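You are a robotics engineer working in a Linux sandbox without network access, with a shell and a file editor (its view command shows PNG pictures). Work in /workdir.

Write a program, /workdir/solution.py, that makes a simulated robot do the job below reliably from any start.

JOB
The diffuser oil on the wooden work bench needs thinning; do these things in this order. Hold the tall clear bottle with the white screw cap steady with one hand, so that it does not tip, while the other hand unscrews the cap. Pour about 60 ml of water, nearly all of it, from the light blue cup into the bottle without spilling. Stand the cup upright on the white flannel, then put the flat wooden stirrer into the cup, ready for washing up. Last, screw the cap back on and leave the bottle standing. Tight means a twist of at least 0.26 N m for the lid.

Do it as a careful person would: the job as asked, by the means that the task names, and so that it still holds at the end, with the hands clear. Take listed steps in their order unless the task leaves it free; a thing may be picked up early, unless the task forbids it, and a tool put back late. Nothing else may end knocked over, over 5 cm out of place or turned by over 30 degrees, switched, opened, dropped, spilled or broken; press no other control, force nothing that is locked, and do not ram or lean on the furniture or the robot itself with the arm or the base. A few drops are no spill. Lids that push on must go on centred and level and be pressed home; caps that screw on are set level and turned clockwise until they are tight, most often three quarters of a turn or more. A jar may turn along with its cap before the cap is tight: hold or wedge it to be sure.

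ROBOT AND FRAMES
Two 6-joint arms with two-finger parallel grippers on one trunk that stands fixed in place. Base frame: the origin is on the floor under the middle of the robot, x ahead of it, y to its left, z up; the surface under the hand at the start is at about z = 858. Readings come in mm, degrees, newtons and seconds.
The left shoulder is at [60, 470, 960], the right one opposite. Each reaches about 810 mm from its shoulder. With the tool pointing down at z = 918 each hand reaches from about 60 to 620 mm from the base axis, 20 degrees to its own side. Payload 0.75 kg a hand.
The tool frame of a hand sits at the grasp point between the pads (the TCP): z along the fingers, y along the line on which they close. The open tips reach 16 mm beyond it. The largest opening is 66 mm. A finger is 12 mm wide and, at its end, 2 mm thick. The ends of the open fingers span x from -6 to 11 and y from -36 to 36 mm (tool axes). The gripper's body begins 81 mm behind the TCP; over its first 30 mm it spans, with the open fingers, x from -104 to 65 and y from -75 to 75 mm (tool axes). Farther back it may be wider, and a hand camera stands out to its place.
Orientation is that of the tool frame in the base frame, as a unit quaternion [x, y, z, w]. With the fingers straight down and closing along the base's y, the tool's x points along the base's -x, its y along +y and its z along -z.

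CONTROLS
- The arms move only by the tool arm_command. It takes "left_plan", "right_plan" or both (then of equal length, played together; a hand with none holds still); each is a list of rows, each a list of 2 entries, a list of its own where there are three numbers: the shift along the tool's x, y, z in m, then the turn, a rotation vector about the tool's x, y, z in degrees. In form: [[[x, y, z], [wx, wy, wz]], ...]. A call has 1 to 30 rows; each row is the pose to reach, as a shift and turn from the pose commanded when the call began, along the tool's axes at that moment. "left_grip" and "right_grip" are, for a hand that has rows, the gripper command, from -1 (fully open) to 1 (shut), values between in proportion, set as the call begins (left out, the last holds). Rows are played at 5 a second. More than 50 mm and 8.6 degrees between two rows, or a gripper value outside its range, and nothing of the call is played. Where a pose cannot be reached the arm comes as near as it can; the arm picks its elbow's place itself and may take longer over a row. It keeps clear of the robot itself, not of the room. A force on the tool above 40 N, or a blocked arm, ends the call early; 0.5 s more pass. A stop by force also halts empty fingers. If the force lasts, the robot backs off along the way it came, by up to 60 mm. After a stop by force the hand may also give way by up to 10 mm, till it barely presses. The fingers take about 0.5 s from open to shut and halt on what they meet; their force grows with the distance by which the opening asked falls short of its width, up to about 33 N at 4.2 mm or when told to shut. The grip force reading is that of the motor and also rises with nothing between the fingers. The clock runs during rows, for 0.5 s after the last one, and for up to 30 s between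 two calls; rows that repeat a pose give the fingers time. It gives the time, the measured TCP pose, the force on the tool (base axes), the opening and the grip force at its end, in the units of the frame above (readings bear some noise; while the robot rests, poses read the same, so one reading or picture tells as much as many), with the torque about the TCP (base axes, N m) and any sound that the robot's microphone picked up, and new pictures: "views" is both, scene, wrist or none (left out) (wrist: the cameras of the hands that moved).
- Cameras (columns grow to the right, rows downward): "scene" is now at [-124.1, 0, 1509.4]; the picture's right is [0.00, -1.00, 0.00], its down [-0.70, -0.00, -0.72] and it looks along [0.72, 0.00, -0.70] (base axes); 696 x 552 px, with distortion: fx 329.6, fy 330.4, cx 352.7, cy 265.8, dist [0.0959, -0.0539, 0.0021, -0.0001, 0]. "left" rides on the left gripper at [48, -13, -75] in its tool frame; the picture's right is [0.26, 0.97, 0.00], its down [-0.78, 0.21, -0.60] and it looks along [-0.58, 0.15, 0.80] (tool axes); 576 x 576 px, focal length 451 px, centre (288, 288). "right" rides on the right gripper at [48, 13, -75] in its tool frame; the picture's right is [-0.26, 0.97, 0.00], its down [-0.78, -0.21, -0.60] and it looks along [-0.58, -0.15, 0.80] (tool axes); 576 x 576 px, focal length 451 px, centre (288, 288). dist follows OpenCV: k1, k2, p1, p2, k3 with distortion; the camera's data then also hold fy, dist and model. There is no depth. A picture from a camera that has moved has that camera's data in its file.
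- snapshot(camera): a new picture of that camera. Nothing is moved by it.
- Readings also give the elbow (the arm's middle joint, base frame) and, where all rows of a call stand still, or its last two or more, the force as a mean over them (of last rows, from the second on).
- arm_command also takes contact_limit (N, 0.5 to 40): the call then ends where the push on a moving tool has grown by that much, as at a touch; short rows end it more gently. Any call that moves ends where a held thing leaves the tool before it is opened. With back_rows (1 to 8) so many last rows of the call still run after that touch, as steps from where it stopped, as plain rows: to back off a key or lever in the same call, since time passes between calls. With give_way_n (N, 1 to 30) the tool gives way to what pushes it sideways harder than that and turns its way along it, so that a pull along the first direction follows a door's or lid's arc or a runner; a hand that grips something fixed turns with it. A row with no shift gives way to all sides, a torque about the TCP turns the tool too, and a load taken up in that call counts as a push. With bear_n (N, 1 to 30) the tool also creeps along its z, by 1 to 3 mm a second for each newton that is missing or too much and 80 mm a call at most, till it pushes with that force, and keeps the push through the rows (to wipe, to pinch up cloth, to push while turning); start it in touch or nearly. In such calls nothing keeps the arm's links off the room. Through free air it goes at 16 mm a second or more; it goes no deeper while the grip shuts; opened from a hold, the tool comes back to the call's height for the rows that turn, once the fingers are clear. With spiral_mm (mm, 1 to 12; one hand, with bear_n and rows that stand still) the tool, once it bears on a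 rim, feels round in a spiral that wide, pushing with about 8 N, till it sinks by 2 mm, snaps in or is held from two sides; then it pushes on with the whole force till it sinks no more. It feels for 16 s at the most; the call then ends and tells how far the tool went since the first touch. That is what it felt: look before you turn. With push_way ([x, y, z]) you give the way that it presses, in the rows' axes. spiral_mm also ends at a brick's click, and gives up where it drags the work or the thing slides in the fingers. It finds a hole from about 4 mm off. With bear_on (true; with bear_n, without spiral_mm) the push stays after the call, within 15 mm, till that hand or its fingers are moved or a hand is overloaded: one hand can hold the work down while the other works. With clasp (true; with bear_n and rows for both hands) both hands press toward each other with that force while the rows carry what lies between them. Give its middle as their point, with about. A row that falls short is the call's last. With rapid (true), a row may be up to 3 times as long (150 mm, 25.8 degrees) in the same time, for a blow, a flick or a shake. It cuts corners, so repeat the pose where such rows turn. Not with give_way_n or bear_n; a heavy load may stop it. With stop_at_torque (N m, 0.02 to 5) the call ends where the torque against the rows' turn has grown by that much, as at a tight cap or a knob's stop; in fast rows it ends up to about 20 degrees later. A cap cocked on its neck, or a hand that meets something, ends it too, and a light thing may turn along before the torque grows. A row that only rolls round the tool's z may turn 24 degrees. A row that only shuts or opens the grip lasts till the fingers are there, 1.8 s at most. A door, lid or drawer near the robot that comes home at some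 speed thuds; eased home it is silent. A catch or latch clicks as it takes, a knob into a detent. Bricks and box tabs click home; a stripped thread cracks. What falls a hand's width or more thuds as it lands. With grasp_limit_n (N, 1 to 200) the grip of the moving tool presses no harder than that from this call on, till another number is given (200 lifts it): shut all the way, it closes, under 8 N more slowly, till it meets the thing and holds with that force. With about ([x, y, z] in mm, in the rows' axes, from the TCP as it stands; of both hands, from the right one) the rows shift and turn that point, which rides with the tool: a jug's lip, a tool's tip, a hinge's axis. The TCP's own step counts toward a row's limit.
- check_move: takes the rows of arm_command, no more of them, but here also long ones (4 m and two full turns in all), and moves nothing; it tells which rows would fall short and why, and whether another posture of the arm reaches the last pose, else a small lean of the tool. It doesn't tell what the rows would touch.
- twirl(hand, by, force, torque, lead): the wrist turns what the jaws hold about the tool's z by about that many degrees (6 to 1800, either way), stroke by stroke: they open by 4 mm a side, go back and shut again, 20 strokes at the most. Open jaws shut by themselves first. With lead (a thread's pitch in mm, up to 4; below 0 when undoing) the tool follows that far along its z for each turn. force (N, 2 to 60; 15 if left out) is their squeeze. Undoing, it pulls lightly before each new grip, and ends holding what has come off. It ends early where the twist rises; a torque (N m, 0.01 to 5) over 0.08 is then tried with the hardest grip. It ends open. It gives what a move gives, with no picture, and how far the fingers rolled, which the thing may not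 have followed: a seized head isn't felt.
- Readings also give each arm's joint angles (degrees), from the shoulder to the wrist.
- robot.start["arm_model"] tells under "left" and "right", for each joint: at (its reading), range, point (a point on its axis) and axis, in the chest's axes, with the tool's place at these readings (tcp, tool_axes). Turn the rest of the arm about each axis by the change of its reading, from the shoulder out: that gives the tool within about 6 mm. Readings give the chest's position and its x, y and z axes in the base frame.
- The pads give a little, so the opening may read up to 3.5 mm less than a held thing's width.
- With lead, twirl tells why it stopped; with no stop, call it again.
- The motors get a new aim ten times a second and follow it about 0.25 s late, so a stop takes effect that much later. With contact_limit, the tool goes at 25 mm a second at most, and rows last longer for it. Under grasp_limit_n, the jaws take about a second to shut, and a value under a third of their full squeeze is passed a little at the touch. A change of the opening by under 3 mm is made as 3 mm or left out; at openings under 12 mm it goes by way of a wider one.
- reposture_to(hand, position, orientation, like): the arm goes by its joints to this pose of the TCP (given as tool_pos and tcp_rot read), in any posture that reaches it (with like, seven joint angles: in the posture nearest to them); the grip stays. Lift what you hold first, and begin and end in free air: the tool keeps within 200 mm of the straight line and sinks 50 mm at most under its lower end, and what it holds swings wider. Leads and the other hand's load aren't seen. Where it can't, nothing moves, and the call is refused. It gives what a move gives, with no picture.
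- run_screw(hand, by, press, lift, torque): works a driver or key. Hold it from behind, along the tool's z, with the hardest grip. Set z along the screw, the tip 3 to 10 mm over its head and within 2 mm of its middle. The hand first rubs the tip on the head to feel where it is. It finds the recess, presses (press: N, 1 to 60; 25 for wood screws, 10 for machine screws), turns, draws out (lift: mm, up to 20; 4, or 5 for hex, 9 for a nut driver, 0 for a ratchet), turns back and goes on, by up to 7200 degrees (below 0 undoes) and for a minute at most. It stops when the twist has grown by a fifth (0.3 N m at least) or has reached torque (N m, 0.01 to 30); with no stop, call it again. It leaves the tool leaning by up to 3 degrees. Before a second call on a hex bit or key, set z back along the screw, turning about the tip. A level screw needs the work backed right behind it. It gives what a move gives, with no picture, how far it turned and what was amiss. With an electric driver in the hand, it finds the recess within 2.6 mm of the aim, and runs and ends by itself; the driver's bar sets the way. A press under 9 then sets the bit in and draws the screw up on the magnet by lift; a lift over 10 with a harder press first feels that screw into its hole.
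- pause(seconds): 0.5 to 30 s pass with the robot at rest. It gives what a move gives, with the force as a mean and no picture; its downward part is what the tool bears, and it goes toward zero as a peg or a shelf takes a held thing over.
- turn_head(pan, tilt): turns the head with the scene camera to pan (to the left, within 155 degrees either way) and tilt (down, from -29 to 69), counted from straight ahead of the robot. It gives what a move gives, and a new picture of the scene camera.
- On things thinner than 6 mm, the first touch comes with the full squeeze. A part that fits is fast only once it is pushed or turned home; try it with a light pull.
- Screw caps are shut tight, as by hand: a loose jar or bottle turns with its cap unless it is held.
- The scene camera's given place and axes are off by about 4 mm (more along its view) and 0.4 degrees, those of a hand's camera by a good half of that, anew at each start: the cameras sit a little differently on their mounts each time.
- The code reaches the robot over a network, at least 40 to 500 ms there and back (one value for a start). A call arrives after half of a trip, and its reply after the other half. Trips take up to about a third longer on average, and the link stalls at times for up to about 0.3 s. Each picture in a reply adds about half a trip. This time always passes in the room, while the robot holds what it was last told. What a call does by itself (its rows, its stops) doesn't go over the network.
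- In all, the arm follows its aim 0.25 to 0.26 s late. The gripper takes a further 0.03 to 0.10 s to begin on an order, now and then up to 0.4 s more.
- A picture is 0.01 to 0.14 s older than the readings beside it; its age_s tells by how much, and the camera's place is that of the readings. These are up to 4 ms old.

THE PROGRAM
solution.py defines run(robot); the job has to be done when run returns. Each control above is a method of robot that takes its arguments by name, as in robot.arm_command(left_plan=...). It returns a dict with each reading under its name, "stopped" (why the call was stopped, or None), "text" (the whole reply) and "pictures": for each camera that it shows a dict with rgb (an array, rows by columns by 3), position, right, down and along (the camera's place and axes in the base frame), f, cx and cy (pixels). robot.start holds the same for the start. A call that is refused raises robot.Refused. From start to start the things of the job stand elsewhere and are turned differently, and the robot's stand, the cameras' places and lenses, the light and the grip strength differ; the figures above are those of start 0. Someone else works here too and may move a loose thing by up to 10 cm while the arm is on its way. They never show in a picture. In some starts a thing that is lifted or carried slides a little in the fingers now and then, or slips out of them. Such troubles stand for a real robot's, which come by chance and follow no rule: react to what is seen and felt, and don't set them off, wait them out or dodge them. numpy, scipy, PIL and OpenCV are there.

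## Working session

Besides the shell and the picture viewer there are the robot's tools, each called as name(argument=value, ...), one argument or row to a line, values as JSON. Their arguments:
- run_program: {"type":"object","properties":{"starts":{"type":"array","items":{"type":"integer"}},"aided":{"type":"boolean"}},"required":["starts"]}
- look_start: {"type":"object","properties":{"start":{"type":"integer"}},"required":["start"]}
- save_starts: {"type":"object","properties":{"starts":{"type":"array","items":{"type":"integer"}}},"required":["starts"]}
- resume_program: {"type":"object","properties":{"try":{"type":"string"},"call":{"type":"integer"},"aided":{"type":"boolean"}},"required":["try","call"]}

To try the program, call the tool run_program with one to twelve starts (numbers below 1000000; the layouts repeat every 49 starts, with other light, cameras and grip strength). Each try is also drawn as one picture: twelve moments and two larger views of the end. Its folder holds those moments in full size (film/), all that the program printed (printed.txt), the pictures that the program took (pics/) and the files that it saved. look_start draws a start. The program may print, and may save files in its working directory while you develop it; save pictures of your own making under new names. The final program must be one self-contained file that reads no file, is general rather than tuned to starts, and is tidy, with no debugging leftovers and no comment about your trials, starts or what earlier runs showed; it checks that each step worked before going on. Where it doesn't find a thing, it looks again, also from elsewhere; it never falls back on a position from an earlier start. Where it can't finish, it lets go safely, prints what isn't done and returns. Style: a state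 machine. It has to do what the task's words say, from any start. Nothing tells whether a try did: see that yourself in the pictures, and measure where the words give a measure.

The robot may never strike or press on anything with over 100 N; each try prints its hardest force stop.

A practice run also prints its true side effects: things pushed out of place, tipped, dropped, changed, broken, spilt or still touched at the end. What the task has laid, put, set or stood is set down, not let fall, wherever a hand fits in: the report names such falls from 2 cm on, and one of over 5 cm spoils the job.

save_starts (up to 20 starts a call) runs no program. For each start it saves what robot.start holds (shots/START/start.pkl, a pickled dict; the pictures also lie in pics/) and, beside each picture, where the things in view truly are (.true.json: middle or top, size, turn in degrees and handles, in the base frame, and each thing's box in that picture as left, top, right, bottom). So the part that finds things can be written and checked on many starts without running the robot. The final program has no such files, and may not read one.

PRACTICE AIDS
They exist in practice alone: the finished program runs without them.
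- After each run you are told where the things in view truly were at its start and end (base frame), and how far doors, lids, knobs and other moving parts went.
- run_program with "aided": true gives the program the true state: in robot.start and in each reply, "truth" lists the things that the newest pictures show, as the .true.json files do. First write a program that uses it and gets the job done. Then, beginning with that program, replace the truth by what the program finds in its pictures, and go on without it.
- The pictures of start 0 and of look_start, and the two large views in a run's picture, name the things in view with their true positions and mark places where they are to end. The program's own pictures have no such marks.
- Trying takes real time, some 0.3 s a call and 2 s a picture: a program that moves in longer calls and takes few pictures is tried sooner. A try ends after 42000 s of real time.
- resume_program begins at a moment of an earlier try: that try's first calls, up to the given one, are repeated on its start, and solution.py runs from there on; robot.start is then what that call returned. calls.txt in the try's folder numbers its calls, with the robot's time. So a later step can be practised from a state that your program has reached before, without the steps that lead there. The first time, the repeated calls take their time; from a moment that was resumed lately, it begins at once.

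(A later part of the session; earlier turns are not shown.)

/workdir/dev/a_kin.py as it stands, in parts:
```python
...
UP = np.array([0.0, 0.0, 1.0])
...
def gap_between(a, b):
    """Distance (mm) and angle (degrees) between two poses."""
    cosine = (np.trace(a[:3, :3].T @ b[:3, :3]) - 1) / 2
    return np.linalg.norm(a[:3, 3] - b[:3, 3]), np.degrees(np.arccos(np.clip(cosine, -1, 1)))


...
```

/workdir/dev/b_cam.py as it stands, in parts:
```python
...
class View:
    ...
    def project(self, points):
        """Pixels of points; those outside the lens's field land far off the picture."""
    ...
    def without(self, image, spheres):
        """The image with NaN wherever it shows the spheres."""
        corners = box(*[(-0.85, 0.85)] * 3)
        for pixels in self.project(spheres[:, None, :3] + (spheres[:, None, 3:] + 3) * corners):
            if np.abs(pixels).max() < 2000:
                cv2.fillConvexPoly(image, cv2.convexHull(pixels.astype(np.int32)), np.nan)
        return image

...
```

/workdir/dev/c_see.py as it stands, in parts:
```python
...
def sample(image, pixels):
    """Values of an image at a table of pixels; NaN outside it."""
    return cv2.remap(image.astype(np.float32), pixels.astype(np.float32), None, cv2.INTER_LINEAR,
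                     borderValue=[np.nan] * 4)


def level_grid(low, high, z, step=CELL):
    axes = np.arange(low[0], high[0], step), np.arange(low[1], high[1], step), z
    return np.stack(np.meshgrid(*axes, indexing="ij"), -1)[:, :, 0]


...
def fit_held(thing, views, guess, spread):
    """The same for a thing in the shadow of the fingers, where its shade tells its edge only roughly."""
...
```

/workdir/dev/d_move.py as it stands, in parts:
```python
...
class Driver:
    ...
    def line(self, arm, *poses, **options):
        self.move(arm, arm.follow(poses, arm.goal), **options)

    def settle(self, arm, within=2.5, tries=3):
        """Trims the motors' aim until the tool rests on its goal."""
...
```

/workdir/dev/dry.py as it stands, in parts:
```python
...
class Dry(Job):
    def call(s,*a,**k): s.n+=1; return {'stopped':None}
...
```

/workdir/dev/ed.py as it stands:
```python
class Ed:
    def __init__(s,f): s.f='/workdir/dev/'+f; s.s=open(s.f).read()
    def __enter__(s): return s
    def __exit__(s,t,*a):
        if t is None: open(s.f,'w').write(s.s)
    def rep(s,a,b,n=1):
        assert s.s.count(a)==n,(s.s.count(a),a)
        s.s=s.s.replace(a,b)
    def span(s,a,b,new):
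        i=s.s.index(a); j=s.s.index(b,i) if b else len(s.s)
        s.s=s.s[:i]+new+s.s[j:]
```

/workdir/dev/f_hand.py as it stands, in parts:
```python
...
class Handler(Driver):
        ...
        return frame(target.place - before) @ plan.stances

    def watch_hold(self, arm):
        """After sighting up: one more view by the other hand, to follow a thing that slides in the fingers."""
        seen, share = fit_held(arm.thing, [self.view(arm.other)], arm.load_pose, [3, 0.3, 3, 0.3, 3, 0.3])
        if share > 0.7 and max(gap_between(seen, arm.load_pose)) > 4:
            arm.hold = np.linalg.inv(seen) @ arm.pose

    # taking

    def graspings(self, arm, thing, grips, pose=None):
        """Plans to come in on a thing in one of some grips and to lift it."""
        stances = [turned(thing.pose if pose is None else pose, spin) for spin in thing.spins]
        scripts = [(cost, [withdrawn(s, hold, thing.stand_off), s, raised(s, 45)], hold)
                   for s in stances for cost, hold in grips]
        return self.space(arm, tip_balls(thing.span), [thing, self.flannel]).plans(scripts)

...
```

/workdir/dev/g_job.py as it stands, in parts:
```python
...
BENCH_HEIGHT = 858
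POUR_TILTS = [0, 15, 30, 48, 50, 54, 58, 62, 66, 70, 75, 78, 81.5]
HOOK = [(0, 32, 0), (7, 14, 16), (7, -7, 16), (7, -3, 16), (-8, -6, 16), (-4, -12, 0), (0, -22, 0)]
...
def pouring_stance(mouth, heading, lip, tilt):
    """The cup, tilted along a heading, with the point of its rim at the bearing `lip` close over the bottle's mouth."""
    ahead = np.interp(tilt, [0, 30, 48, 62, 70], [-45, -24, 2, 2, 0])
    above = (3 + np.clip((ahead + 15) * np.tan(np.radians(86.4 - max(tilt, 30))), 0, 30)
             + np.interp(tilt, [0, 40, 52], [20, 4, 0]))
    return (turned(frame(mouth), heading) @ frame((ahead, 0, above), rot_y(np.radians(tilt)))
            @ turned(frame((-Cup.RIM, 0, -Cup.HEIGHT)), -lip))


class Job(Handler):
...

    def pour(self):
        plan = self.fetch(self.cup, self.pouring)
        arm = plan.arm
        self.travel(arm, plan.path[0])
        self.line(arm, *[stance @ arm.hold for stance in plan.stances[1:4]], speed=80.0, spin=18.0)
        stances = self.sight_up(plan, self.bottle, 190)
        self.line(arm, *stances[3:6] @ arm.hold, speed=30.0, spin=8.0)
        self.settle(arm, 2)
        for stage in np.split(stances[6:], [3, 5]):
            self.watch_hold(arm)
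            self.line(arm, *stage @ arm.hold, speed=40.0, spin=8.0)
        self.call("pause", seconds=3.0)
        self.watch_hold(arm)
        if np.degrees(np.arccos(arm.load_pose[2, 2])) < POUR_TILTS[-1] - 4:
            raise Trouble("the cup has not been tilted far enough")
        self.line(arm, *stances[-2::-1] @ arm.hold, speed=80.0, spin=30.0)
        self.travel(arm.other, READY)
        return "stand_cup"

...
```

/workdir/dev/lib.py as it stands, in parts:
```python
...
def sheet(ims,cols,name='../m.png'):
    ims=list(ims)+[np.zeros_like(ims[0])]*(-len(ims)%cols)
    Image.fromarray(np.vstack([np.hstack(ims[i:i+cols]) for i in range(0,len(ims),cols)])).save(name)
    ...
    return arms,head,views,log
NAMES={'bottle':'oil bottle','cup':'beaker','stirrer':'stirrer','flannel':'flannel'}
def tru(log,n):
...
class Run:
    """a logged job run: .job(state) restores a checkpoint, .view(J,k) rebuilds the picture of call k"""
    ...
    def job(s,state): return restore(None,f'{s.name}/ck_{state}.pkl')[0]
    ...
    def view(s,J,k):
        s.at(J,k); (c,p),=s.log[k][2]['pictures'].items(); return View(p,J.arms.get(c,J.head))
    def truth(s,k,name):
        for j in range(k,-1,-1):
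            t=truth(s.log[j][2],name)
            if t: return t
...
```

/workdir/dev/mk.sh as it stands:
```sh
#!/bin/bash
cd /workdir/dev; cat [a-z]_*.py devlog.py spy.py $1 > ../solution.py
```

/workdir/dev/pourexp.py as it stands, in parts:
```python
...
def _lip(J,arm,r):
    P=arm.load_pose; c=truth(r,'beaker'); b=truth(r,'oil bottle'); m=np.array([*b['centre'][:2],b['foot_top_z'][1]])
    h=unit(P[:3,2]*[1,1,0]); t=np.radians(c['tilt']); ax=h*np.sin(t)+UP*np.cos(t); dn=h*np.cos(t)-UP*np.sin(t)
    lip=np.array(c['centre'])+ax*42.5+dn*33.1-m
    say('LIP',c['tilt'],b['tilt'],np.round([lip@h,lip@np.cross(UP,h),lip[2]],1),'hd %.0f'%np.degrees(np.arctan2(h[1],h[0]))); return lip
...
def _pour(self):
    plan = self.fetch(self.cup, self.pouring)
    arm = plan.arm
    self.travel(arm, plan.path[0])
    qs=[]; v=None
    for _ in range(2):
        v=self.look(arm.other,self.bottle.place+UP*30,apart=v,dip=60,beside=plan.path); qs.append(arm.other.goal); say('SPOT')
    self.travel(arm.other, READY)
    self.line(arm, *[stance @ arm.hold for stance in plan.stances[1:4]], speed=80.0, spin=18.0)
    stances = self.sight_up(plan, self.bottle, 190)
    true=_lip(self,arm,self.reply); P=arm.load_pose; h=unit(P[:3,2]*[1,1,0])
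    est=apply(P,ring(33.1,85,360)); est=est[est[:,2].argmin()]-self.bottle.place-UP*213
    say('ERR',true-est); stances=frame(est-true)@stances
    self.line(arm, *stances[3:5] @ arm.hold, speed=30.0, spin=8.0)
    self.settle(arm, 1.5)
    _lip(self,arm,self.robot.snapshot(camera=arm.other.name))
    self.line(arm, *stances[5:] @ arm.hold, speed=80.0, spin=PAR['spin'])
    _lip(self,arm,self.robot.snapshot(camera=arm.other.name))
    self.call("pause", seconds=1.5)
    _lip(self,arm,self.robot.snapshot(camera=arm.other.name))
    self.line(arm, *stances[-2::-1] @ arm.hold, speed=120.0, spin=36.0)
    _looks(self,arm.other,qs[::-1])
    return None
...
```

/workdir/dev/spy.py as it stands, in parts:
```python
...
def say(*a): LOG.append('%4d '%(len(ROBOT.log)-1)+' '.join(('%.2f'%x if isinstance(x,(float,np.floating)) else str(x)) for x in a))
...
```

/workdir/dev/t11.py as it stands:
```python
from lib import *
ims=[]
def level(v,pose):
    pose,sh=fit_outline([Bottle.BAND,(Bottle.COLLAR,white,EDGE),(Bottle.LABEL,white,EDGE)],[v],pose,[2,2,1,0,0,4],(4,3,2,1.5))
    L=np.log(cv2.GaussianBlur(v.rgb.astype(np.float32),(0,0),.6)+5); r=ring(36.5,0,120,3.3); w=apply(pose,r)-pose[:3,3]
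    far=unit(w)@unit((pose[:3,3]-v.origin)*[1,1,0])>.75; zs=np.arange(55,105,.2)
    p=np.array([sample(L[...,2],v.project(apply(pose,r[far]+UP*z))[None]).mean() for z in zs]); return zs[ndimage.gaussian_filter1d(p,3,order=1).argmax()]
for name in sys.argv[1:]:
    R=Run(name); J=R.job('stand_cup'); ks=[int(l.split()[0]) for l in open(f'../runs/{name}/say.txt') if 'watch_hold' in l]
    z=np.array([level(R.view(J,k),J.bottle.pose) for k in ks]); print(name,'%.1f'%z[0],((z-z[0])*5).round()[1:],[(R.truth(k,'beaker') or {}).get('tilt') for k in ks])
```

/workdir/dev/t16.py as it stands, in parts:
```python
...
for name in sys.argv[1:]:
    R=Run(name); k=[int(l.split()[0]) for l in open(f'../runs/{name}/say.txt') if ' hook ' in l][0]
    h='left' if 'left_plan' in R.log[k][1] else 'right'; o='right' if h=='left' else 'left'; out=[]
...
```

```bash
cd /workdir/dev; sed -n '3~8p' /tmp/mon.txt | head -6; for s in 4 53 102 151 200 249 298 347; do echo -n "$s: "; grep -hE 'PAR|LIP|ERR|== end' ../runs/033_start$s/say.txt | sed -n '1p;3,5p;7p' | cut -c6- | sed "s/  */ /g; s/hd.*//; s/'//g" | tr '\n' ' '; echo; done
cat > t20.py <<'E'
from lib import *
import warnings; warnings.simplefilter('ignore')
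ims=[]
for name in sys.argv[1:]:
    R=Run(name); J=R.job('pour'); L=open(f'../runs/{name}/say.txt').read().split('\n'); ks=[int(l.split()[0]) for l in L if 'SPOT' in l][-4:]
    par=[l for l in L if 'PAR' in l][0].split('{')[1]
    g=level_grid(J.bottle.place-150,J.bottle.place+151,J.bench.z,1.)[:300,:300]; D=[]
    for a,b in ((ks[0],ks[3]),(ks[1],ks[2])):
        T=[]
        for k in (a,b):
            v=R.view(J,k); _,r,bl=v.tints
            T.append(sample(v.without(bl-r,J.bottle.spheres*[1,1,1,.85]),v.project(g)))
        d=T[1]-T[0]; ok=np.isfinite(d); d=np.nan_to_num(d-np.nanmedian(d)); d=cv2.GaussianBlur(d,(0,0),1.2); d=d-ndimage.median_filter(d,31); d[~ok]=np.nan; D.append(d)
    d=np.nanmean(D,0); o=np.repeat((np.nan_to_num(d,nan=-.1)*900+60).clip(0,255).astype(np.uint8)[::-1,::-1,None],3,2).copy()
    cv2.putText(o,name[9:]+' '+''.join(c for c in par if c not in "' :}"),(3,12),0,.45,(255,255,0),1); ims.append(o); print(name,par,int((d>.07).sum()))
sheet(ims,4)
E
python3 t20.py 033_start{4,53,102,151,200,249,298,347}
```

```text
20:00:08 952 0.06 116 116 115 
20:08:09 2820 0.18 358 356 355 
20:16:09 2818 0.00 358 356 355 
20:24:09 675 0.00 355 23 16 
20:32:09 367 0.15 23 13 4 
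4: PAR 6 {a0: 2, a1: 0, gap: 0.5, spin: 8} ERR [-1.1 0.1 -1.7] LIP 50 0 [ 2.6 -0.7 14. ]  LIP 81 0 [ 1.3 -0.2 3. ]  == end 1313s 
53: PAR 4 {a0: 2, a1: -2, gap: 1, spin: 4.5} ERR [-0.6 0.1 0.9] LIP 49 0 [ 1.6 -0.4 12.9]  LIP 81 0 [-0. -0.9 2. ]  == end 1476s 
102: PAR 7 {a0: 4, a1: -3, gap: 2, spin: 11} ERR [-0.9 -0.7 -0.5] LIP 49 0 [ 3.8 0. 15.9]  LIP 80 0 [-1.1 0.5 2.8]  == end 1266s 
151: PAR 3 {a0: -2, a1: -4, gap: 2, spin: 16} ERR [-0.5 -1.1 -0.6] LIP 49 0 [-1.6 -0.4 11.9]  LIP 81 0 [-3.8 0.4 3. ]  == end 1249s 
200: PAR 1 {a0: 0, a1: -4, gap: 3, spin: 8} ERR [ 0. -1.2 -0.5] LIP 50 0 [-1.9 -1.1 14. ]  LIP 81 0 [-3.8 0.3 5. ]  == end 1266s 
249: PAR 0 {a0: 2, a1: 0, gap: 3, spin: 8} ERR [-0.7 -0.7 0.2] LIP 50 0 [ 1.6 -0.4 14. ]  LIP 81 0 [1.6 0.6 5. ]  == end 1738s 
298: PAR 5 {a0: -5, a1: -7, gap: 1, spin: 12} ERR [ 0.3 -0.6 0.5] LIP 49 0 [-4.7 -0.1 8.9]  LIP 80 0 [-6.5 0.8 1.8]  == end 1144s 
347: PAR 2 {a0: 0, a1: -4, gap: 1, spin: 8} ERR [-0.6 -1.6 2.7] LIP 48 0 [ 0.3 -0.9 12.8]  LIP 80 0 [-2.4 0. 1.8]  == end 1330s 
033_start4 'a0': 2, 'a1': 0, 'gap': 0.5, 'spin': 8} 736
033_start53 'a0': 2, 'a1': -2, 'gap': 1, 'spin': 4.5} 642
033_start102 'a0': 4, 'a1': -3, 'gap': 2, 'spin': 11} 2014
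033_start151 'a0': -2, 'a1': -4, 'gap': 2, 'spin': 16} 480
033_start200 'a0': 0, 'a1': -4, 'gap': 3, 'spin': 8} 216
033_start249 'a0': 2, 'a1': 0, 'gap': 3, 'spin': 8} 396
033_start298 'a0': -5, 'a1': -7, 'gap': 1, 'spin': 12} 403
033_start347 'a0': 0, 'a1': -4, 'gap': 1, 'spin': 8} 757
```

View /workdir/m.png

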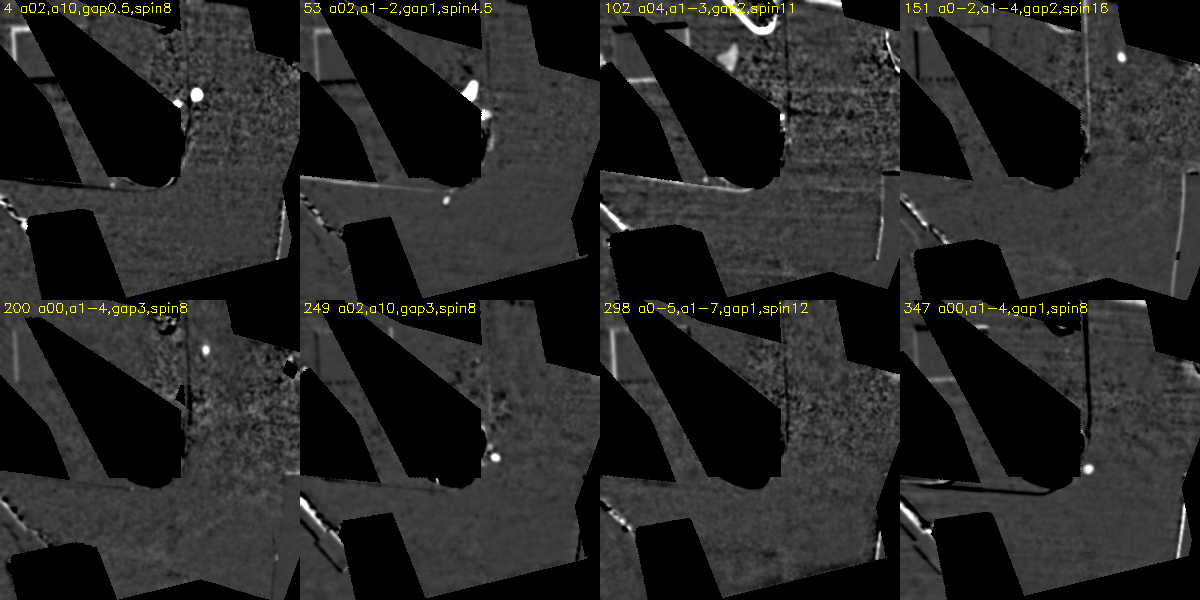

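```bash
cd /workdir/dev; cat > t21.py <<'E'
from lib import *
A=[];B=[];C=[]
for name in sys.argv[1:]:
    R=Run(name); J=R.job('pour'); L=open(f'../runs/{name}/say.txt').read().split('\n'); ks=[int(l.split()[0]) for l in L if 'LIP' in l][-2:]+[int(l.split()[0]) for l in L if 'SPOT' in l][-1:]
    par=''.join(c for c in [l for l in L if 'PAR' in l][0].split('{')[1] if c not in "' :}")
    for k,ims,w,dz in zip(ks,(A,B,C),(70,70,260),(0,0,-150)):
        v=R.view(J,k); b=R.truth(k,'oil bottle'); m=np.array([*b['centre'][:2],b['foot_top_z'][1]+dz])
        px=v.project(np.array([m,m+UP*30])); d=px[1]-px[0]; s=260/w*np.linalg.norm(m-v.origin)/v.focal[0]
        M=cv2.getRotationMatrix2D(tuple(px[0]),np.degrees(np.arctan2(d[0],-d[1])),s); M[:,2]+=[130,110]-px[0]
        o=cv2.warpAffine(v.rgb,M,(260,260),flags=cv2.INTER_CUBIC); cv2.putText(o,name[9:]+' '+par,(3,12),0,.42,(255,255,0),1); ims.append(o)
sheet(A+B,len(A))
E
python3 t21.py 033_start{249,200,347,151,298}
```

```text
(no output)
```

View /workdir/m.png

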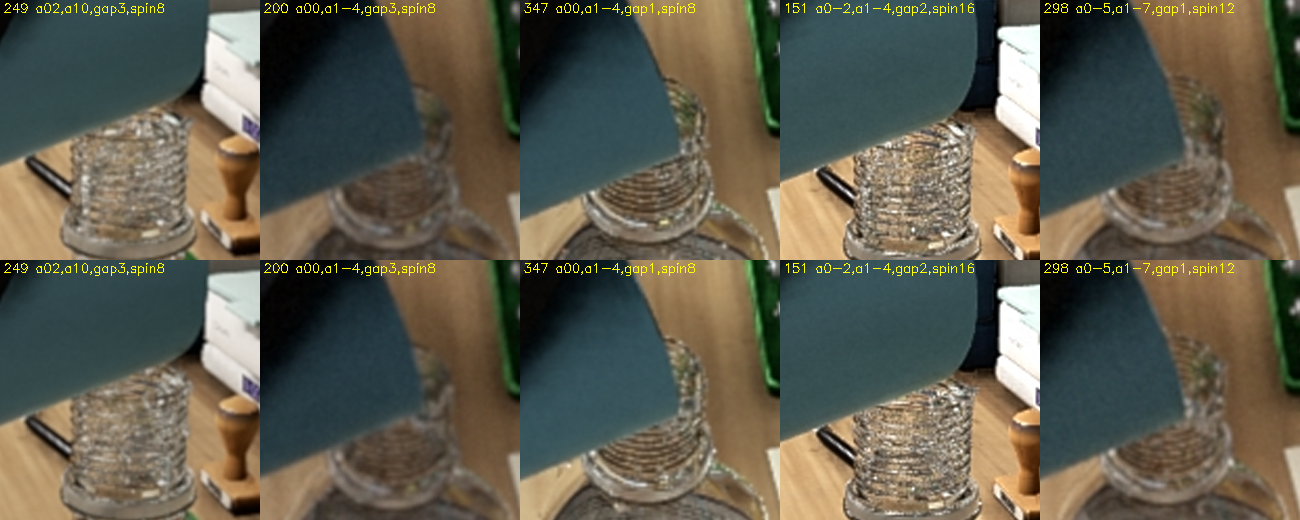

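```bash
cd /workdir/dev; sed -e "s/R.job('stand_cup')/R.job('pour')/; s/'watch_hold' in l\]/'LIP' in l][-3:]/" t11.py > t11b.py; python3 t11b.py 033_start{4,53,102,151,200,249,298,347} 2>&1 | tail -8
python3 - <<'E'
from ed import Ed
with Ed('g_job.py') as e:
    e.rep("[0, 30, 48, 62, 70], [-45, -24, 2, 2, 0]","[0, 30, 48, 60, 72], [-45, -24, -3, -3, -5.5]")
    e.rep("above = (3 + np","above = (2.5 + np")
    e.span('''        self.line(arm, *stances[3:6] @ arm.hold, speed=30.0''','''        self.watch_hold(arm)
        if np.deg''','''        self.line(arm, *stances[3:5] @ arm.hold, speed=30.0, spin=8.0)
        self.settle(arm, 1.5)
        if self.watch_hold(arm):
            self.line(arm, stances[4] @ arm.hold, speed=30.0, spin=8.0)
        self.line(arm, *stances[5:] @ arm.hold, speed=80.0, spin=12.0)
        self.call("pause", seconds=1.5)
''')
    e.rep('''    def pour(self):
''','''    def pour(self):
        """Pours in one steady tilt, since a stream that falters runs down the cup's outside."""
''')
with Ed('f_hand.py') as e:
    e.span('''        """After sighting up: one more''','''    # taking''','''        """After sighting up: one more view by the other hand. Tells whether the thing has slid in the fingers."""
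        seen, share = fit_held(arm.thing, [self.view(arm.other)], arm.load_pose, [3, 0.3, 3, 0.3, 3, 0.3])
        slid = share > 0.7 and max(gap_between(seen, arm.load_pose)) > 4
        if slid:
            arm.hold = np.linalg.inv(seen) @ arm.pose
        return slid

''')
E
grep -h "watch_hold" ../runs/031*/say.txt | cut -c26- | sed 's/  */ /g' | sed -n '1~4p'; cat slide.py; python3 slide.py 032_start{11,13,14,15,17,18,19,29} 2>&1 | tail -20 | cut -c1-150
```

```text
033_start4 66.2 [57. 58.] [50, 81, 81]
033_start53 66.2 [48. 60.] [49, 81, 81]
033_start102 66.2 [50. 58.] [49, 80, 80]
033_start151 66.0 [49. 62.] [49, 81, 81]
033_start200 66.0 [52. 53.] [50, 81, 81]
033_start249 65.8 [52. 61.] [50, 81, 81]
033_start298 66.8 [46. 53.] [49, 80, 80]
033_start347 67.0 [56. 47.] [48, 80, 80]
[ 0.3 0.2 -0.3 -0.1 0.5 0. ] 0.94
[-0.7 0. 0.6 -0.1 0.2 0. ] 0.93
[ 0.2 0. -0.2 -0. -0.1 0. ] 0.86
[ 0.6 0.1 1. -0. -0.1 0. ] 0.91
[-0.2 -0. -0.8 0. 0.2 0. ] 0.81
[-0.4 0. -0.1 -0. 0.3 -0. ] 0.99
[-0.3 0. 1. -0.1 0.7 -0. ] 0.93
[ 0.4 0. -0.2 0. -0.3 0. ] 0.99
[-0.2 -0. -0.8 -0. 0.4 -0. ] 0.98
from lib import *
import re
np.set_printoptions(precision=0)
for name in sys.argv[1:]:
    R=Run(name); J=R.job(sorted(glob.glob(f'/workdir/runs/{name}/ck_*'))[0].split('ck_')[1][:-4])
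    for l in open(f'/workdir/runs/{name}/say.txt'):
        m=re.match(r' *(\d+) shut (\w+) (cup|stirrer)',l)
        if not m: continue
        k=int(m[1])-1; a=J.arms[m[2]]; o=f'{name[4:]} {m[2]} {m[3]}'; last=None
        for j in range(k,len(R.log)):
            R.at(J,j); t=truth(R.log[j][2],NAMES[m[3]])
            if j>k and a.opening>(62 if m[3]=='cup' else 20): break
            if t:
                p=apply(getattr(J,m[3]).grips[0][1]@np.linalg.inv(a.pose),t['centre'])
                if last is None or np.linalg.norm(p-last)>2.2: o+=f' {j}:{p}t{t["tilt"]}'; last=p
        print(o.replace('.','').replace('  ',' '))
start13 right cup 97:[-2 -1 42]t0 101:[-4 -0 40]t1 110:[ 1 -1 42]t1
start13 right stirrer 141:[-6 2 26]t0
start14 left cup 88:[ 1 -6 47]t0 92:[ 3 -3 46]t1 93:[ 2 -5 44]t30 100:[ 2 -3 46]t2
start14 left stirrer 133:[ 3 2 23]t0 137:[-5 7 15]t52 138:[-3 3 11]t114
start15 left cup 88:[-0 -1 39]t0 93:[ 2 1 40]t30
start15 right cup 119:[-2 -1 39]t0
start15 left stirrer 153:[-3 -1 13]t0
start17 left cup 79:[ 2 -0 38]t0 83:[-1 -0 38]t0 93:[ 1 1 41]t0 98:[-2 -0 41]t2
start17 left stirrer 122:[-79 -1 -23]t0 126:[-80  1 -24]t1
start17 left stirrer 150:[-1 -1 13]t0 154:[-2 -1 15]t81 155:[-0 -0 15]t115
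start18 left cup 87:[ 1 5 36]t0 91:[-5 2 36]t1 92:[-4 4 37]t31 99:[-6 2 36]t0 101:[-3 5 37]t0
start18 right cup 118:[-1 8 39]t0 122:[-3 7 37]t3
start18 left stirrer 152:[-10 -4 -2]t0 159:[-5 4 -3]t32 169:[-10 -3 -1]t1
start18 left stirrer 212:[-4 -5 9]t0 214:[-4 -3 9]t0 216:[ 3 -4 23]t111
start19 left cup 124:[ 3 -0 42]t0 128:[ 1 -2 41]t2
start19 right cup 145:[-1 -0 44]t0
start19 left stirrer 192:[-3 -1 4]t0 193:[-3 1 4]t0 196:[-1 -1 3]t0
start19 right stirrer 222:[-14 -1  8]t0 226:[-17  1  4]t69
start29 left cup 80:[ 2 2 43]t0 84:[ 0 3 43]t1
start29 left stirrer 126:[-5 -1 17]t0 130:[-6 4 15]t50 131:[-8 -2 14]t113
```

```bash
cd /workdir/dev; sed -i 's/75, 78, 81.5\]/75, 78, 82.3]/; s/self.call("pause", seconds=1.5)/self.call("pause", seconds=3.0)/' g_job.py; python3 dry.py "[0]" "[3,4]"; echo "{'cap':7000}" > par.txt; ./mk.sh main.py
```

```text
ok    3/0   4s sim358 l:bot l:cup r:cup r:sti r:cap l:bot 
ok    4/0   4s sim317 r:bot l:cup l:sti l:cap r:bot 
```

run_program(
  starts=[20,21,22,23,24,25,26,27],
  aided=true,
)

```text
start 20: the program ran to its end; ended at 422 s after 185 calls; force stops 0; side effects: none; picture: runs/034_start20/film.png
truly, at the start (base frame, mm): diffuser oil bottle middle [415.0, -5.0, 974.0], turned 48.0 degrees; soaking beaker middle [438.0, 233.0, 910.0], turned -22.0 degrees; face flannel middle [445.0, -197.0, 870.0], its own corners [[364.0, -116.0, 870.0], [364.0, -273.0, 870.0], [521.0, -276.0, 870.0], [521.0, -118.0, 870.0]], 100% lying open; wooden stirrer middle [324.0, 354.0, 870.0], turned 106.0 degrees; stud press lever middle [685.0, -316.0, 1095.0], turned to -0.0 degrees (shut 0.0, open 32.0); make-up brush middle [610.0, 443.0, 874.0], turned -76.0 degrees; spare brush head middle [600.0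, 568.0, 875.0], turned -98.0 degrees; leather tab middle [622.0, -359.0, 872.0], turned -100.0 degrees
truly, at the end (base frame, mm): diffuser oil bottle middle [417.0, -6.0, 974.0], turned 46.0 degrees; soaking beaker middle [439.0, -199.0, 915.0], turned -87.0 degrees; face flannel middle [445.0, -197.0, 870.0], its own corners [[364.0, -116.0, 870.0], [364.0, -273.0, 870.0], [521.0, -276.0, 870.0], [521.0, -118.0, 870.0]], 100% lying open; wooden stirrer middle [419.0, -185.0, 956.0], turned -34.0 degrees; lid middle [440.0, -384.0, 882.0], turned -165.0 degrees; stud press lever middle [685.0, -316.0, 1095.0], turned to -0.0 degrees (shut 0.0, open 32.0)
truly, parts that move: stud press lever turns from 0 (shut) to 32 (open) degrees: -0 at the start, -0 to -0 on the way, -0 at the end; stud press ram slides from 0 (shut) to 37 (open) mm: 0 at the start, 0 to 0 on the way, 0 at the end; hot towel cabinet door turns from 0 (shut) to 88 (open) degrees: 0 at the start, 0 to 0 on the way, 0 at the end; electric toothbrush power button slides from 0 (shut) to 3 (open) mm: -0 at the start, -0 to -0 on the way, -0 at the end; battery tester test button slides from 0 (shut) to 3 (open) mm: -0 at the start, -0 to -0 on the way, -0 at the end; label printer print button slides from 0 (shut) to 3 (open) mm: -0 at the start, -0 to -0 on the way, -0 at the end; right bench unit top drawer slides from 0 (shut) to 504 (open) mm: 0 at the start, 0 to 0 on the way, 0 at the end; hot towel cabinet switch slides from 0 (shut) to 14 (open) mm: 0 at the start, 0 to 0 on the way, 0 at the end

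start 21: the program ran to its end; ended at 420 s after 196 calls; force stops 0; side effects: spilled 5 ml or g; something was spilt; picture: runs/034_start21/film.png
truly, at the start (base frame, mm): diffuser oil bottle middle [440.0, 75.0, 976.0], turned 90.0 degrees; soaking beaker middle [396.0, 331.0, 913.0], turned -131.0 degrees; face flannel middle [362.0, -256.0, 873.0], its own corners [[285.0, -171.0, 873.0], [277.0, -328.0, 873.0], [434.0, -339.0, 873.0], [442.0, -182.0, 873.0]], 100% lying open; wooden stirrer middle [281.0, 163.0, 873.0], turned 112.0 degrees; stud press lever middle [595.0, -389.0, 1097.0], turned to -0.0 degrees (shut 0.0, open 32.0); leather tab middle [530.0, -427.0, 874.0], turned -103.0 degrees; spare brush head middle [559.0, 500.0, 877.0], turned -101.0 degrees; make-up brush middle [561.0, 374.0, 877.0], turned -79.0 degrees; leather tab middle [532.0, -327.0, 874.0], turned -83.0 degrees; stud press ram middle [661.0, -390.0, 987.0], slid to 0.0 (shut 0.0, open 37.0); sponge middle [619.0, -489.0, 886.0]; lid middle [440.0, 75.0, 1071.0], turned 90.0 degrees; flower brooch middle [592.0, 644.0, 879.0], turned -91.0 degrees; wide-tooth comb middle [638.0, 471.0, 873.0], turned -85.0 degrees; hot towel cabinet door middle [685.0, -636.0, 1001.0], turned to 0.0 degrees (shut 0.0, open 88.0); signet ring middle [571.0, 696.0, 880.0], turned -71.0 degrees
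truly, at the end (base frame, mm): diffuser oil bottle middle [439.0, 75.0, 976.0], turned 99.0 degrees; soaking beaker middle [360.0, -252.0, 918.0], turned -86.0 degrees; face flannel middle [362.0, -256.0, 873.0], its own corners [[285.0, -171.0, 873.0], [277.0, -328.0, 873.0], [434.0, -339.0, 873.0], [442.0, -182.0, 873.0]], 100% lying open; wooden stirrer middle [377.0, -271.0, 958.0], turned 132.0 degrees; stud press lever middle [595.0, -389.0, 1097.0], turned to -0.0 degrees (shut 0.0, open 32.0); leather tab middle [530.0, -427.0, 874.0], turned -103.0 degrees; lid middle [380.0, 210.0, 885.0], turned 100.0 degrees; spare brush head middle [559.0, 500.0, 877.0], turned -101.0 degrees; make-up brush middle [561.0, 374.0, 877.0], turned -79.0 degrees; leather tab middle [532.0, -327.0, 874.0], turned -83.0 degrees
truly, parts that move: stud press lever turns from 0 (shut) to 32 (open) degrees: -0 at the start, -0 to -0 on the way, -0 at the end; stud press ram slides from 0 (shut) to 37 (open) mm: 0 at the start, 0 to 0 on the way, 0 at the end; hot towel cabinet door turns from 0 (shut) to 88 (open) degrees: 0 at the start, 0 to 0 on the way, 0 at the end; label printer print button slides from 0 (shut) to 3 (open) mm: -0 at the start, -0 to -0 on the way, -0 at the end; electric toothbrush power button slides from 0 (shut) to 3 (open) mm: -0 at the start, -0 to -0 on the way, -0 at the end; battery charger switch slides from 0 (shut) to 14 (open) mm: 0 at the start, 0 to 0 on the way, 0 at the end; battery tester test button slides from 0 (shut) to 3 (open) mm: -0 at the start, -0 to -0 on the way, -0 at the end; ultraviolet steriliser start button slides from 0 (shut) to 3 (open) mm: -0 at the start, -0 to -0 on the way, -0 at the end

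start 22: the program ran to its end; ended at 868 s after 309 calls; force stops 0; side effects: scent oil is still touched; picture: runs/034_start22/film.png
truly, at the start (base frame, mm): diffuser oil bottle middle [496.0, -15.0, 971.0], turned -44.0 degrees; soaking beaker middle [476.0, 279.0, 907.0], turned 110.0 degrees; face flannel middle [402.0, -282.0, 867.0], its own corners [[325.0, -198.0, 867.0], [318.0, -355.0, 867.0], [475.0, -364.0, 867.0], [482.0, -207.0, 867.0]], 100% lying open; wooden stirrer middle [316.0, 223.0, 867.0], turned 67.0 degrees; stud press lever middle [636.0, -413.0, 1092.0], turned to -0.0 degrees (shut 0.0, open 32.0); leather tab middle [572.0, -452.0, 869.0], turned -103.0 degrees; spare brush head middle [593.0, 475.0, 872.0], turned -101.0 degrees; leather tab middle [573.0, -352.0, 869.0], turned -83.0 degrees; make-up brush middle [597.0, 349.0, 871.0], turned -79.0 degrees; stud press ram middle [702.0, -414.0, 981.0], slid to 0.0 (shut 0.0, open 37.0)
truly, at the end (base frame, mm): diffuser oil bottle middle [494.0, -16.0, 971.0], turned -32.0 degrees; soaking beaker middle [398.0, -286.0, 912.0], turned -179.0 degrees; face flannel middle [402.0, -282.0, 867.0], its own corners [[325.0, -198.0, 867.0], [318.0, -355.0, 867.0], [475.0, -364.0, 867.0], [482.0, -207.0, 867.0]], 100% lying open; wooden stirrer middle [417.0, -302.0, 953.0], turned 140.0 degrees; lid middle [494.0, -16.0, 1068.0], turned -134.0 degrees; electric toothbrush power button middle [621.0, -83.0, 964.0], slid to -0.0 (shut 0.0, open 3.0); electric toothbrush middle [636.0, -83.0, 972.0], turned -91.0 degrees; laundry tag middle [598.0, 27.0, 865.0], turned -86.0 degrees; battery tray middle [610.0, 157.0, 870.0], turned -91.0 degrees; rechargeable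 battery middle [610.0, 201.0, 875.0], turned -91.0 degrees; laundry tag middle [680.0, -164.0, 865.0], turned -98.0 degrees; label roll middle [604.0, -243.0, 879.0], turned -91.0 degrees; lid middle [766.0, -85.0, 913.0], turned -91.0 degrees; body butter jar middle [766.0, -85.0, 889.0], turned -91.0 degrees; battery tester middle [768.0, 40.0, 883.0], turned -91.0 degrees; laundry stamp middle [691.0, 246.0, 903.0], turned -91.0 degrees
truly, parts that move: stud press lever turns from 0 (shut) to 32 (open) degrees: -0 at the start, -0 to -0 on the way, -0 at the end; stud press ram slides from 0 (shut) to 37 (open) mm: 0 at the start, 0 to 0 on the way, 0 at the end; hot towel cabinet door turns from 0 (shut) to 88 (open) degrees: 0 at the start, 0 to 0 on the way, 0 at the end; electric toothbrush power button slides from 0 (shut) to 3 (open) mm: -0 at the start, -0 to -0 on the way, -0 at the end; battery charger switch slides from 0 (shut) to 14 (open) mm: 0 at the start, 0 to 0 on the way, 0 at the end; battery tester test button slides from 0 (shut) to 3 (open) mm: -0 at the start, -0 to -0 on the way, -0 at the end; right bench unit top drawer slides from 0 (shut) to 504 (open) mm: 0 at the start, 0 to 0 on the way, 0 at the end; ultrasonic cleaner start button slides from 0 (shut) to 3 (open) mm: -0 at the start, -0 to -0 on the way, -0 at the end
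Trouble in setting the cap on the bottle: the cap does not go onto the neck
Trouble in setting the cap on the bottle: the cap does not go onto the neck

start 23: the program ran to its end; ended at 653 s after 306 calls; force stops 0; side effects: none; picture: runs/034_start23/film.png
truly, at the start (base frame, mm): diffuser oil bottle middle [467.0, -23.0, 967.0], turned 85.0 degrees; soaking beaker middle [474.0, 208.0, 903.0], turned 125.0 degrees; face flannel middle [446.0, -175.0, 863.0], its own corners [[365.0, -94.0, 863.0], [366.0, -252.0, 863.0], [523.0, -253.0, 863.0], [522.0, -95.0, 863.0]], 100% lying open; wooden stirrer middle [359.0, 372.0, 863.0], turned -124.0 degrees; make-up brush middle [606.0, 467.0, 867.0], turned -76.0 degrees; spare brush head middle [596.0, 592.0, 868.0], turned -98.0 degrees; stud press lever middle [687.0, -292.0, 1088.0], turned to -0.0 degrees (shut 0.0, open 32.0)
truly, at the end (base frame, mm): diffuser oil bottle middle [345.0, 53.0, 967.0], turned 107.0 degrees; soaking beaker middle [440.0, -176.0, 908.0], turned 32.0 degrees; face flannel middle [446.0, -175.0, 863.0], its own corners [[365.0, -94.0, 863.0], [366.0, -252.0, 863.0], [523.0, -253.0, 863.0], [522.0, -95.0, 863.0]], 100% lying open; wooden stirrer middle [418.0, -163.0, 949.0], turned -33.0 degrees; lid middle [345.0, 53.0, 1062.0], turned 50.0 degrees
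truly, parts that move: stud press lever turns from 0 (shut) to 32 (open) degrees: -0 at the start, -0 to -0 on the way, -0 at the end; stud press ram slides from 0 (shut) to 37 (open) mm: 0 at the start, 0 to 0 on the way, 0 at the end; hot towel cabinet door turns from 0 (shut) to 88 (open) degrees: 0 at the start, 0 to 0 on the way, 0 at the end; electric toothbrush power button slides from 0 (shut) to 3 (open) mm: -0 at the start, -0 to -0 on the way, -0 at the end; battery tester test button slides from 0 (shut) to 3 (open) mm: -0 at the start, -0 to -0 on the way, -0 at the end; left bench unit top drawer slides from 0 (shut) to 504 (open) mm: 0 at the start, 0 to 0 on the way, 0 at the end; label printer print button slides from 0 (shut) to 3 (open) mm: -0 at the start, -0 to -0 on the way, -0 at the end; battery charger switch slides from 0 (shut) to 14 (open) mm: 0 at the start, 0 to 0 on the way, 0 at the end

start 24: the program ran to its end; ended at 675 s after 286 calls; force stops 0; side effects: none; picture: runs/034_start24/film.png
truly, at the start (base frame, mm): diffuser oil bottle middle [466.0, -11.0, 966.0], turned 17.0 degrees; soaking beaker middle [390.0, 380.0, 902.0], turned 26.0 degrees; face flannel middle [379.0, -163.0, 862.0], its own corners [[299.0, -82.0, 862.0], [298.0, -239.0, 862.0], [455.0, -243.0, 862.0], [456.0, -85.0, 862.0]], 100% lying open; wooden stirrer middle [262.0, 212.0, 862.0], turned -78.0 degrees; stud press lever middle [618.0, -285.0, 1087.0], turned to -0.0 degrees (shut 0.0, open 32.0); make-up brush middle [551.0, 475.0, 866.0], turned -77.0 degrees; spare brush head middle [543.0, 600.0, 867.0], turned -99.0 degrees; leather tab middle [555.0, -327.0, 864.0], turned -101.0 degrees; rechargeable battery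 middle [570.0, 328.0, 870.0], turned -89.0 degrees; rechargeable battery middle [570.0, 300.0, 870.0], turned -89.0 degrees; battery tray middle [571.0, 284.0, 865.0], turned -89.0 degrees; rechargeable battery middle [571.0, 268.0, 870.0], turned -89.0 degrees
truly, at the end (base frame, mm): diffuser oil bottle middle [464.0, -13.0, 966.0], turned 4.0 degrees; soaking beaker middle [378.0, -164.0, 907.0], turned -70.0 degrees; face flannel middle [379.0, -163.0, 862.0], its own corners [[299.0, -82.0, 862.0], [298.0, -239.0, 862.0], [455.0, -243.0, 862.0], [456.0, -85.0, 862.0]], 100% lying open; wooden stirrer middle [362.0, -145.0, 948.0], turned -50.0 degrees; stud press lever middle [618.0, -285.0, 1087.0], turned to -0.0 degrees (shut 0.0, open 32.0); make-up brush middle [551.0, 475.0, 866.0], turned -77.0 degrees; spare brush head middle [543.0, 600.0, 867.0], turned -99.0 degrees
truly, parts that move: stud press lever turns from 0 (shut) to 32 (open) degrees: -0 at the start, -0 to -0 on the way, -0 at the end; hot towel cabinet door turns from 0 (shut) to 88 (open) degrees: 0 at the start, 0 to 0 on the way, 0 at the end; stud press ram slides from 0 (shut) to 37 (open) mm: 0 at the start, 0 to 0 on the way, 0 at the end; hot towel cabinet switch slides from 0 (shut) to 14 (open) mm: 0 at the start, 0 to 0 on the way, 0 at the end; electric toothbrush power button slides from 0 (shut) to 3 (open) mm: -0 at the start, -0 to -0 on the way, -0 at the end; label printer print button slides from 0 (shut) to 3 (open) mm: -0 at the start, -0 to -0 on the way, -0 at the end; battery tester test button slides from 0 (shut) to 3 (open) mm: -0 at the start, -0 to -0 on the way, -0 at the end; right bench unit top drawer slides from 0 (shut) to 504 (open) mm: 0 at the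 start, 0 to 0 on the way, 0 at the end
Trouble in putting the stirrer into the cup: the left arm was stopped: stopped in row 6 (left hand): the held thing left the tool; the commanded pose is now the measured one

start 25: the program ran to its end; ended at 477 s after 219 calls; force stops 0; side effects: spilled 5 ml or g; something was spilt; picture: runs/034_start25/film.png
truly, at the start (base frame, mm): diffuser oil bottle middle [547.0, -57.0, 965.0], turned -143.0 degrees; soaking beaker middle [500.0, 128.0, 901.0], turned 52.0 degrees; face flannel middle [417.0, -265.0, 862.0], its own corners [[350.0, -172.0, 862.0], [326.0, -328.0, 862.0], [481.0, -354.0, 862.0], [505.0, -199.0, 861.0]], 100% lying open; wooden stirrer middle [404.0, 301.0, 861.0], turned -67.0 degrees; stud press lever middle [636.0, -420.0, 1086.0], turned to -0.0 degrees (shut 0.0, open 32.0); leather tab middle [568.0, -452.0, 863.0], turned -109.0 degrees; leather tab middle [580.0, -353.0, 863.0], turned -89.0 degrees; stud press ram middle [702.0, -428.0, 976.0], slid to 0.0 (shut 0.0, open 37.0)
truly, at the end (base frame, mm): diffuser oil bottle middle [379.0, -5.0, 965.0], turned -99.0 degrees; soaking beaker middle [417.0, -263.0, 906.0], turned -157.0 degrees; face flannel middle [417.0, -265.0, 862.0], its own corners [[350.0, -172.0, 862.0], [326.0, -328.0, 862.0], [481.0, -354.0, 862.0], [505.0, -199.0, 861.0]], 100% lying open; wooden stirrer middle [441.0, -271.0, 947.0], turned 163.0 degrees; stud press lever middle [636.0, -420.0, 1086.0], turned to -0.0 degrees (shut 0.0, open 32.0)
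truly, parts that move: stud press lever turns from 0 (shut) to 32 (open) degrees: -0 at the start, -0 to -0 on the way, -0 at the end; stud press ram slides from 0 (shut) to 37 (open) mm: 0 at the start, 0 to 0 on the way, 0 at the end; hot towel cabinet door turns from 0 (shut) to 88 (open) degrees: 0 at the start, 0 to 0 on the way, 0 at the end; electric toothbrush power button slides from 0 (shut) to 3 (open) mm: -0 at the start, -0 to -0 on the way, -0 at the end; label printer print button slides from 0 (shut) to 3 (open) mm: -0 at the start, -0 to -0 on the way, -0 at the end; right bench unit top drawer slides from 0 (shut) to 504 (open) mm: 0 at the start, 0 to 0 on the way, 0 at the end; left bench unit top drawer slides from 0 (shut) to 504 (open) mm: 0 at the start, 0 to 0 on the way, 0 at the end

start 26: the program ran to its end; ended at 559 s after 261 calls; force stops 0; side effects: none; picture: runs/034_start26/film.png
truly, at the start (base frame, mm): diffuser oil bottle middle [389.0, -15.0, 972.0], turned 144.0 degrees; soaking beaker middle [531.0, 299.0, 908.0], turned -108.0 degrees; face flannel middle [374.0, -210.0, 868.0], its own corners [[304.0, -119.0, 868.0], [284.0, -275.0, 868.0], [439.0, -298.0, 868.0], [459.0, -142.0, 868.0]], 100% lying open; wooden stirrer middle [352.0, 353.0, 868.0], turned -144.0 degrees; stud press lever middle [596.0, -359.0, 1093.0], turned to -0.0 degrees (shut 0.0, open 32.0); leather tab middle [529.0, -393.0, 870.0], turned -108.0 degrees; leather tab middle [538.0, -294.0, 870.0], turned -88.0 degrees; stud press ram middle [662.0, -366.0, 982.0], slid to 0.0 (shut 0.0, open 37.0); sponge middle [612.0, -461.0, 882.0]; hot towel cabinet door middle [668.0, -613.0, 996.0], turned to 0.0 degrees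 (shut 0.0, open 88.0); make-up brush middle [620.0, 404.0, 872.0], turned -84.0 degrees; spare brush head middle [627.0, 529.0, 873.0], turned -106.0 degrees
truly, at the end (base frame, mm): diffuser oil bottle middle [391.0, -21.0, 972.0], turned 148.0 degrees; soaking beaker middle [371.0, -219.0, 913.0], turned -42.0 degrees; face flannel middle [374.0, -210.0, 868.0], its own corners [[304.0, -119.0, 868.0], [284.0, -275.0, 868.0], [439.0, -298.0, 868.0], [459.0, -142.0, 868.0]], 100% lying open; wooden stirrer middle [353.0, -202.0, 954.0], turned -43.0 degrees; stud press lever middle [596.0, -359.0, 1093.0], turned to -0.0 degrees (shut 0.0, open 32.0); leather tab middle [529.0, -393.0, 870.0], turned -108.0 degrees
truly, parts that move: stud press lever turns from 0 (shut) to 32 (open) degrees: -0 at the start, -0 to -0 on the way, -0 at the end; stud press ram slides from 0 (shut) to 37 (open) mm: 0 at the start, 0 to 0 on the way, 0 at the end; hot towel cabinet door turns from 0 (shut) to 88 (open) degrees: 0 at the start, 0 to 0 on the way, 0 at the end; hot towel cabinet switch slides from 0 (shut) to 14 (open) mm: 0 at the start, 0 to 0 on the way, 0 at the end; electric toothbrush power button slides from 0 (shut) to 3 (open) mm: -0 at the start, -0 to -0 on the way, -0 at the end; label printer print button slides from 0 (shut) to 3 (open) mm: -0 at the start, -0 to -0 on the way, -0 at the end; battery tester test button slides from 0 (shut) to 3 (open) mm: -0 at the start, -0 to -0 on the way, -0 at the end; right bench unit top drawer slides from 0 (shut) to 504 (open) mm: 0 at the start, 0 to 0 on the way, 0 at the end

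start 27: the program ran to its end; ended at 428 s after 174 calls; force stops 0; side effects: spilled 7 ml or g; something was spilt; picture: runs/034_start27/film.png
truly, at the start (base frame, mm): diffuser oil bottle middle [425.0, 7.0, 959.0], turned 39.0 degrees; soaking beaker middle [498.0, 140.0, 895.0], turned -70.0 degrees; face flannel middle [360.0, -289.0, 856.0], its own corners [[288.0, -201.0, 856.0], [273.0, -357.0, 856.0], [429.0, -375.0, 856.0], [444.0, -218.0, 856.0]], 100% lying open; wooden stirrer middle [297.0, 260.0, 856.0], turned 100.0 degrees; stud press lever middle [587.0, -432.0, 1080.0], turned to -0.0 degrees (shut 0.0, open 32.0); leather tab middle [521.0, -467.0, 857.0], turned -106.0 degrees; leather tab middle [527.0, -368.0, 857.0], turned -86.0 degrees; stud press ram middle [653.0, -436.0, 970.0], slid to 0.0 (shut 0.0, open 37.0); spare brush head middle [590.0, 457.0, 860.0], turned -104.0 degrees; sponge middle [607.0, -533.0, 869.0]; make-up brush middle [587.0, 332.0, 860.0], turned -82.0 degrees; label roll middle [564.0, -260.0, 868.0], turned -94.0 degrees
truly, at the end (base frame, mm): diffuser oil bottle middle [425.0, 8.0, 959.0], turned 38.0 degrees; soaking beaker middle [359.0, -288.0, 900.0], turned -123.0 degrees; face flannel middle [360.0, -289.0, 856.0], its own corners [[288.0, -201.0, 856.0], [273.0, -357.0, 856.0], [429.0, -375.0, 856.0], [444.0, -218.0, 856.0]], 100% lying open; wooden stirrer middle [346.0, -267.0, 941.0], turned -59.0 degrees; stud press lever middle [587.0, -432.0, 1080.0], turned to -0.0 degrees (shut 0.0, open 32.0); lid middle [469.0, 332.0, 868.0], turned 63.0 degrees; leather tab middle [521.0, -467.0, 857.0], turned -106.0 degrees; stud press ram middle [653.0, -436.0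, 970.0], slid to 0.0 (shut 0.0, open 37.0); leather tab middle [527.0, -368.0, 857.0], turned -86.0 degrees
truly, parts that move: stud press lever turns from 0 (shut) to 32 (open) degrees: -0 at the start, -0 to -0 on the way, -0 at the end; stud press ram slides from 0 (shut) to 37 (open) mm: 0 at the start, 0 to 0 on the way, 0 at the end; hot towel cabinet door turns from 0 (shut) to 88 (open) degrees: 0 at the start, 0 to 0 on the way, 0 at the end; label printer print button slides from 0 (shut) to 3 (open) mm: -0 at the start, -0 to -0 on the way, -0 at the end; electric toothbrush power button slides from 0 (shut) to 3 (open) mm: -0 at the start, -0 to -0 on the way, -0 at the end; battery tester test button slides from 0 (shut) to 3 (open) mm: -0 at the start, -0 to -0 on the way, -0 at the end; ultraviolet steriliser start button slides from 0 (shut) to 3 (open) mm: -0 at the start, -0 to -0 on the way, -0 at the end; left bench unit top drawer slides from 0 (shut) to 504 (open) mm: 0 at the start, 0 to 0 on the way, 0 at the end
```

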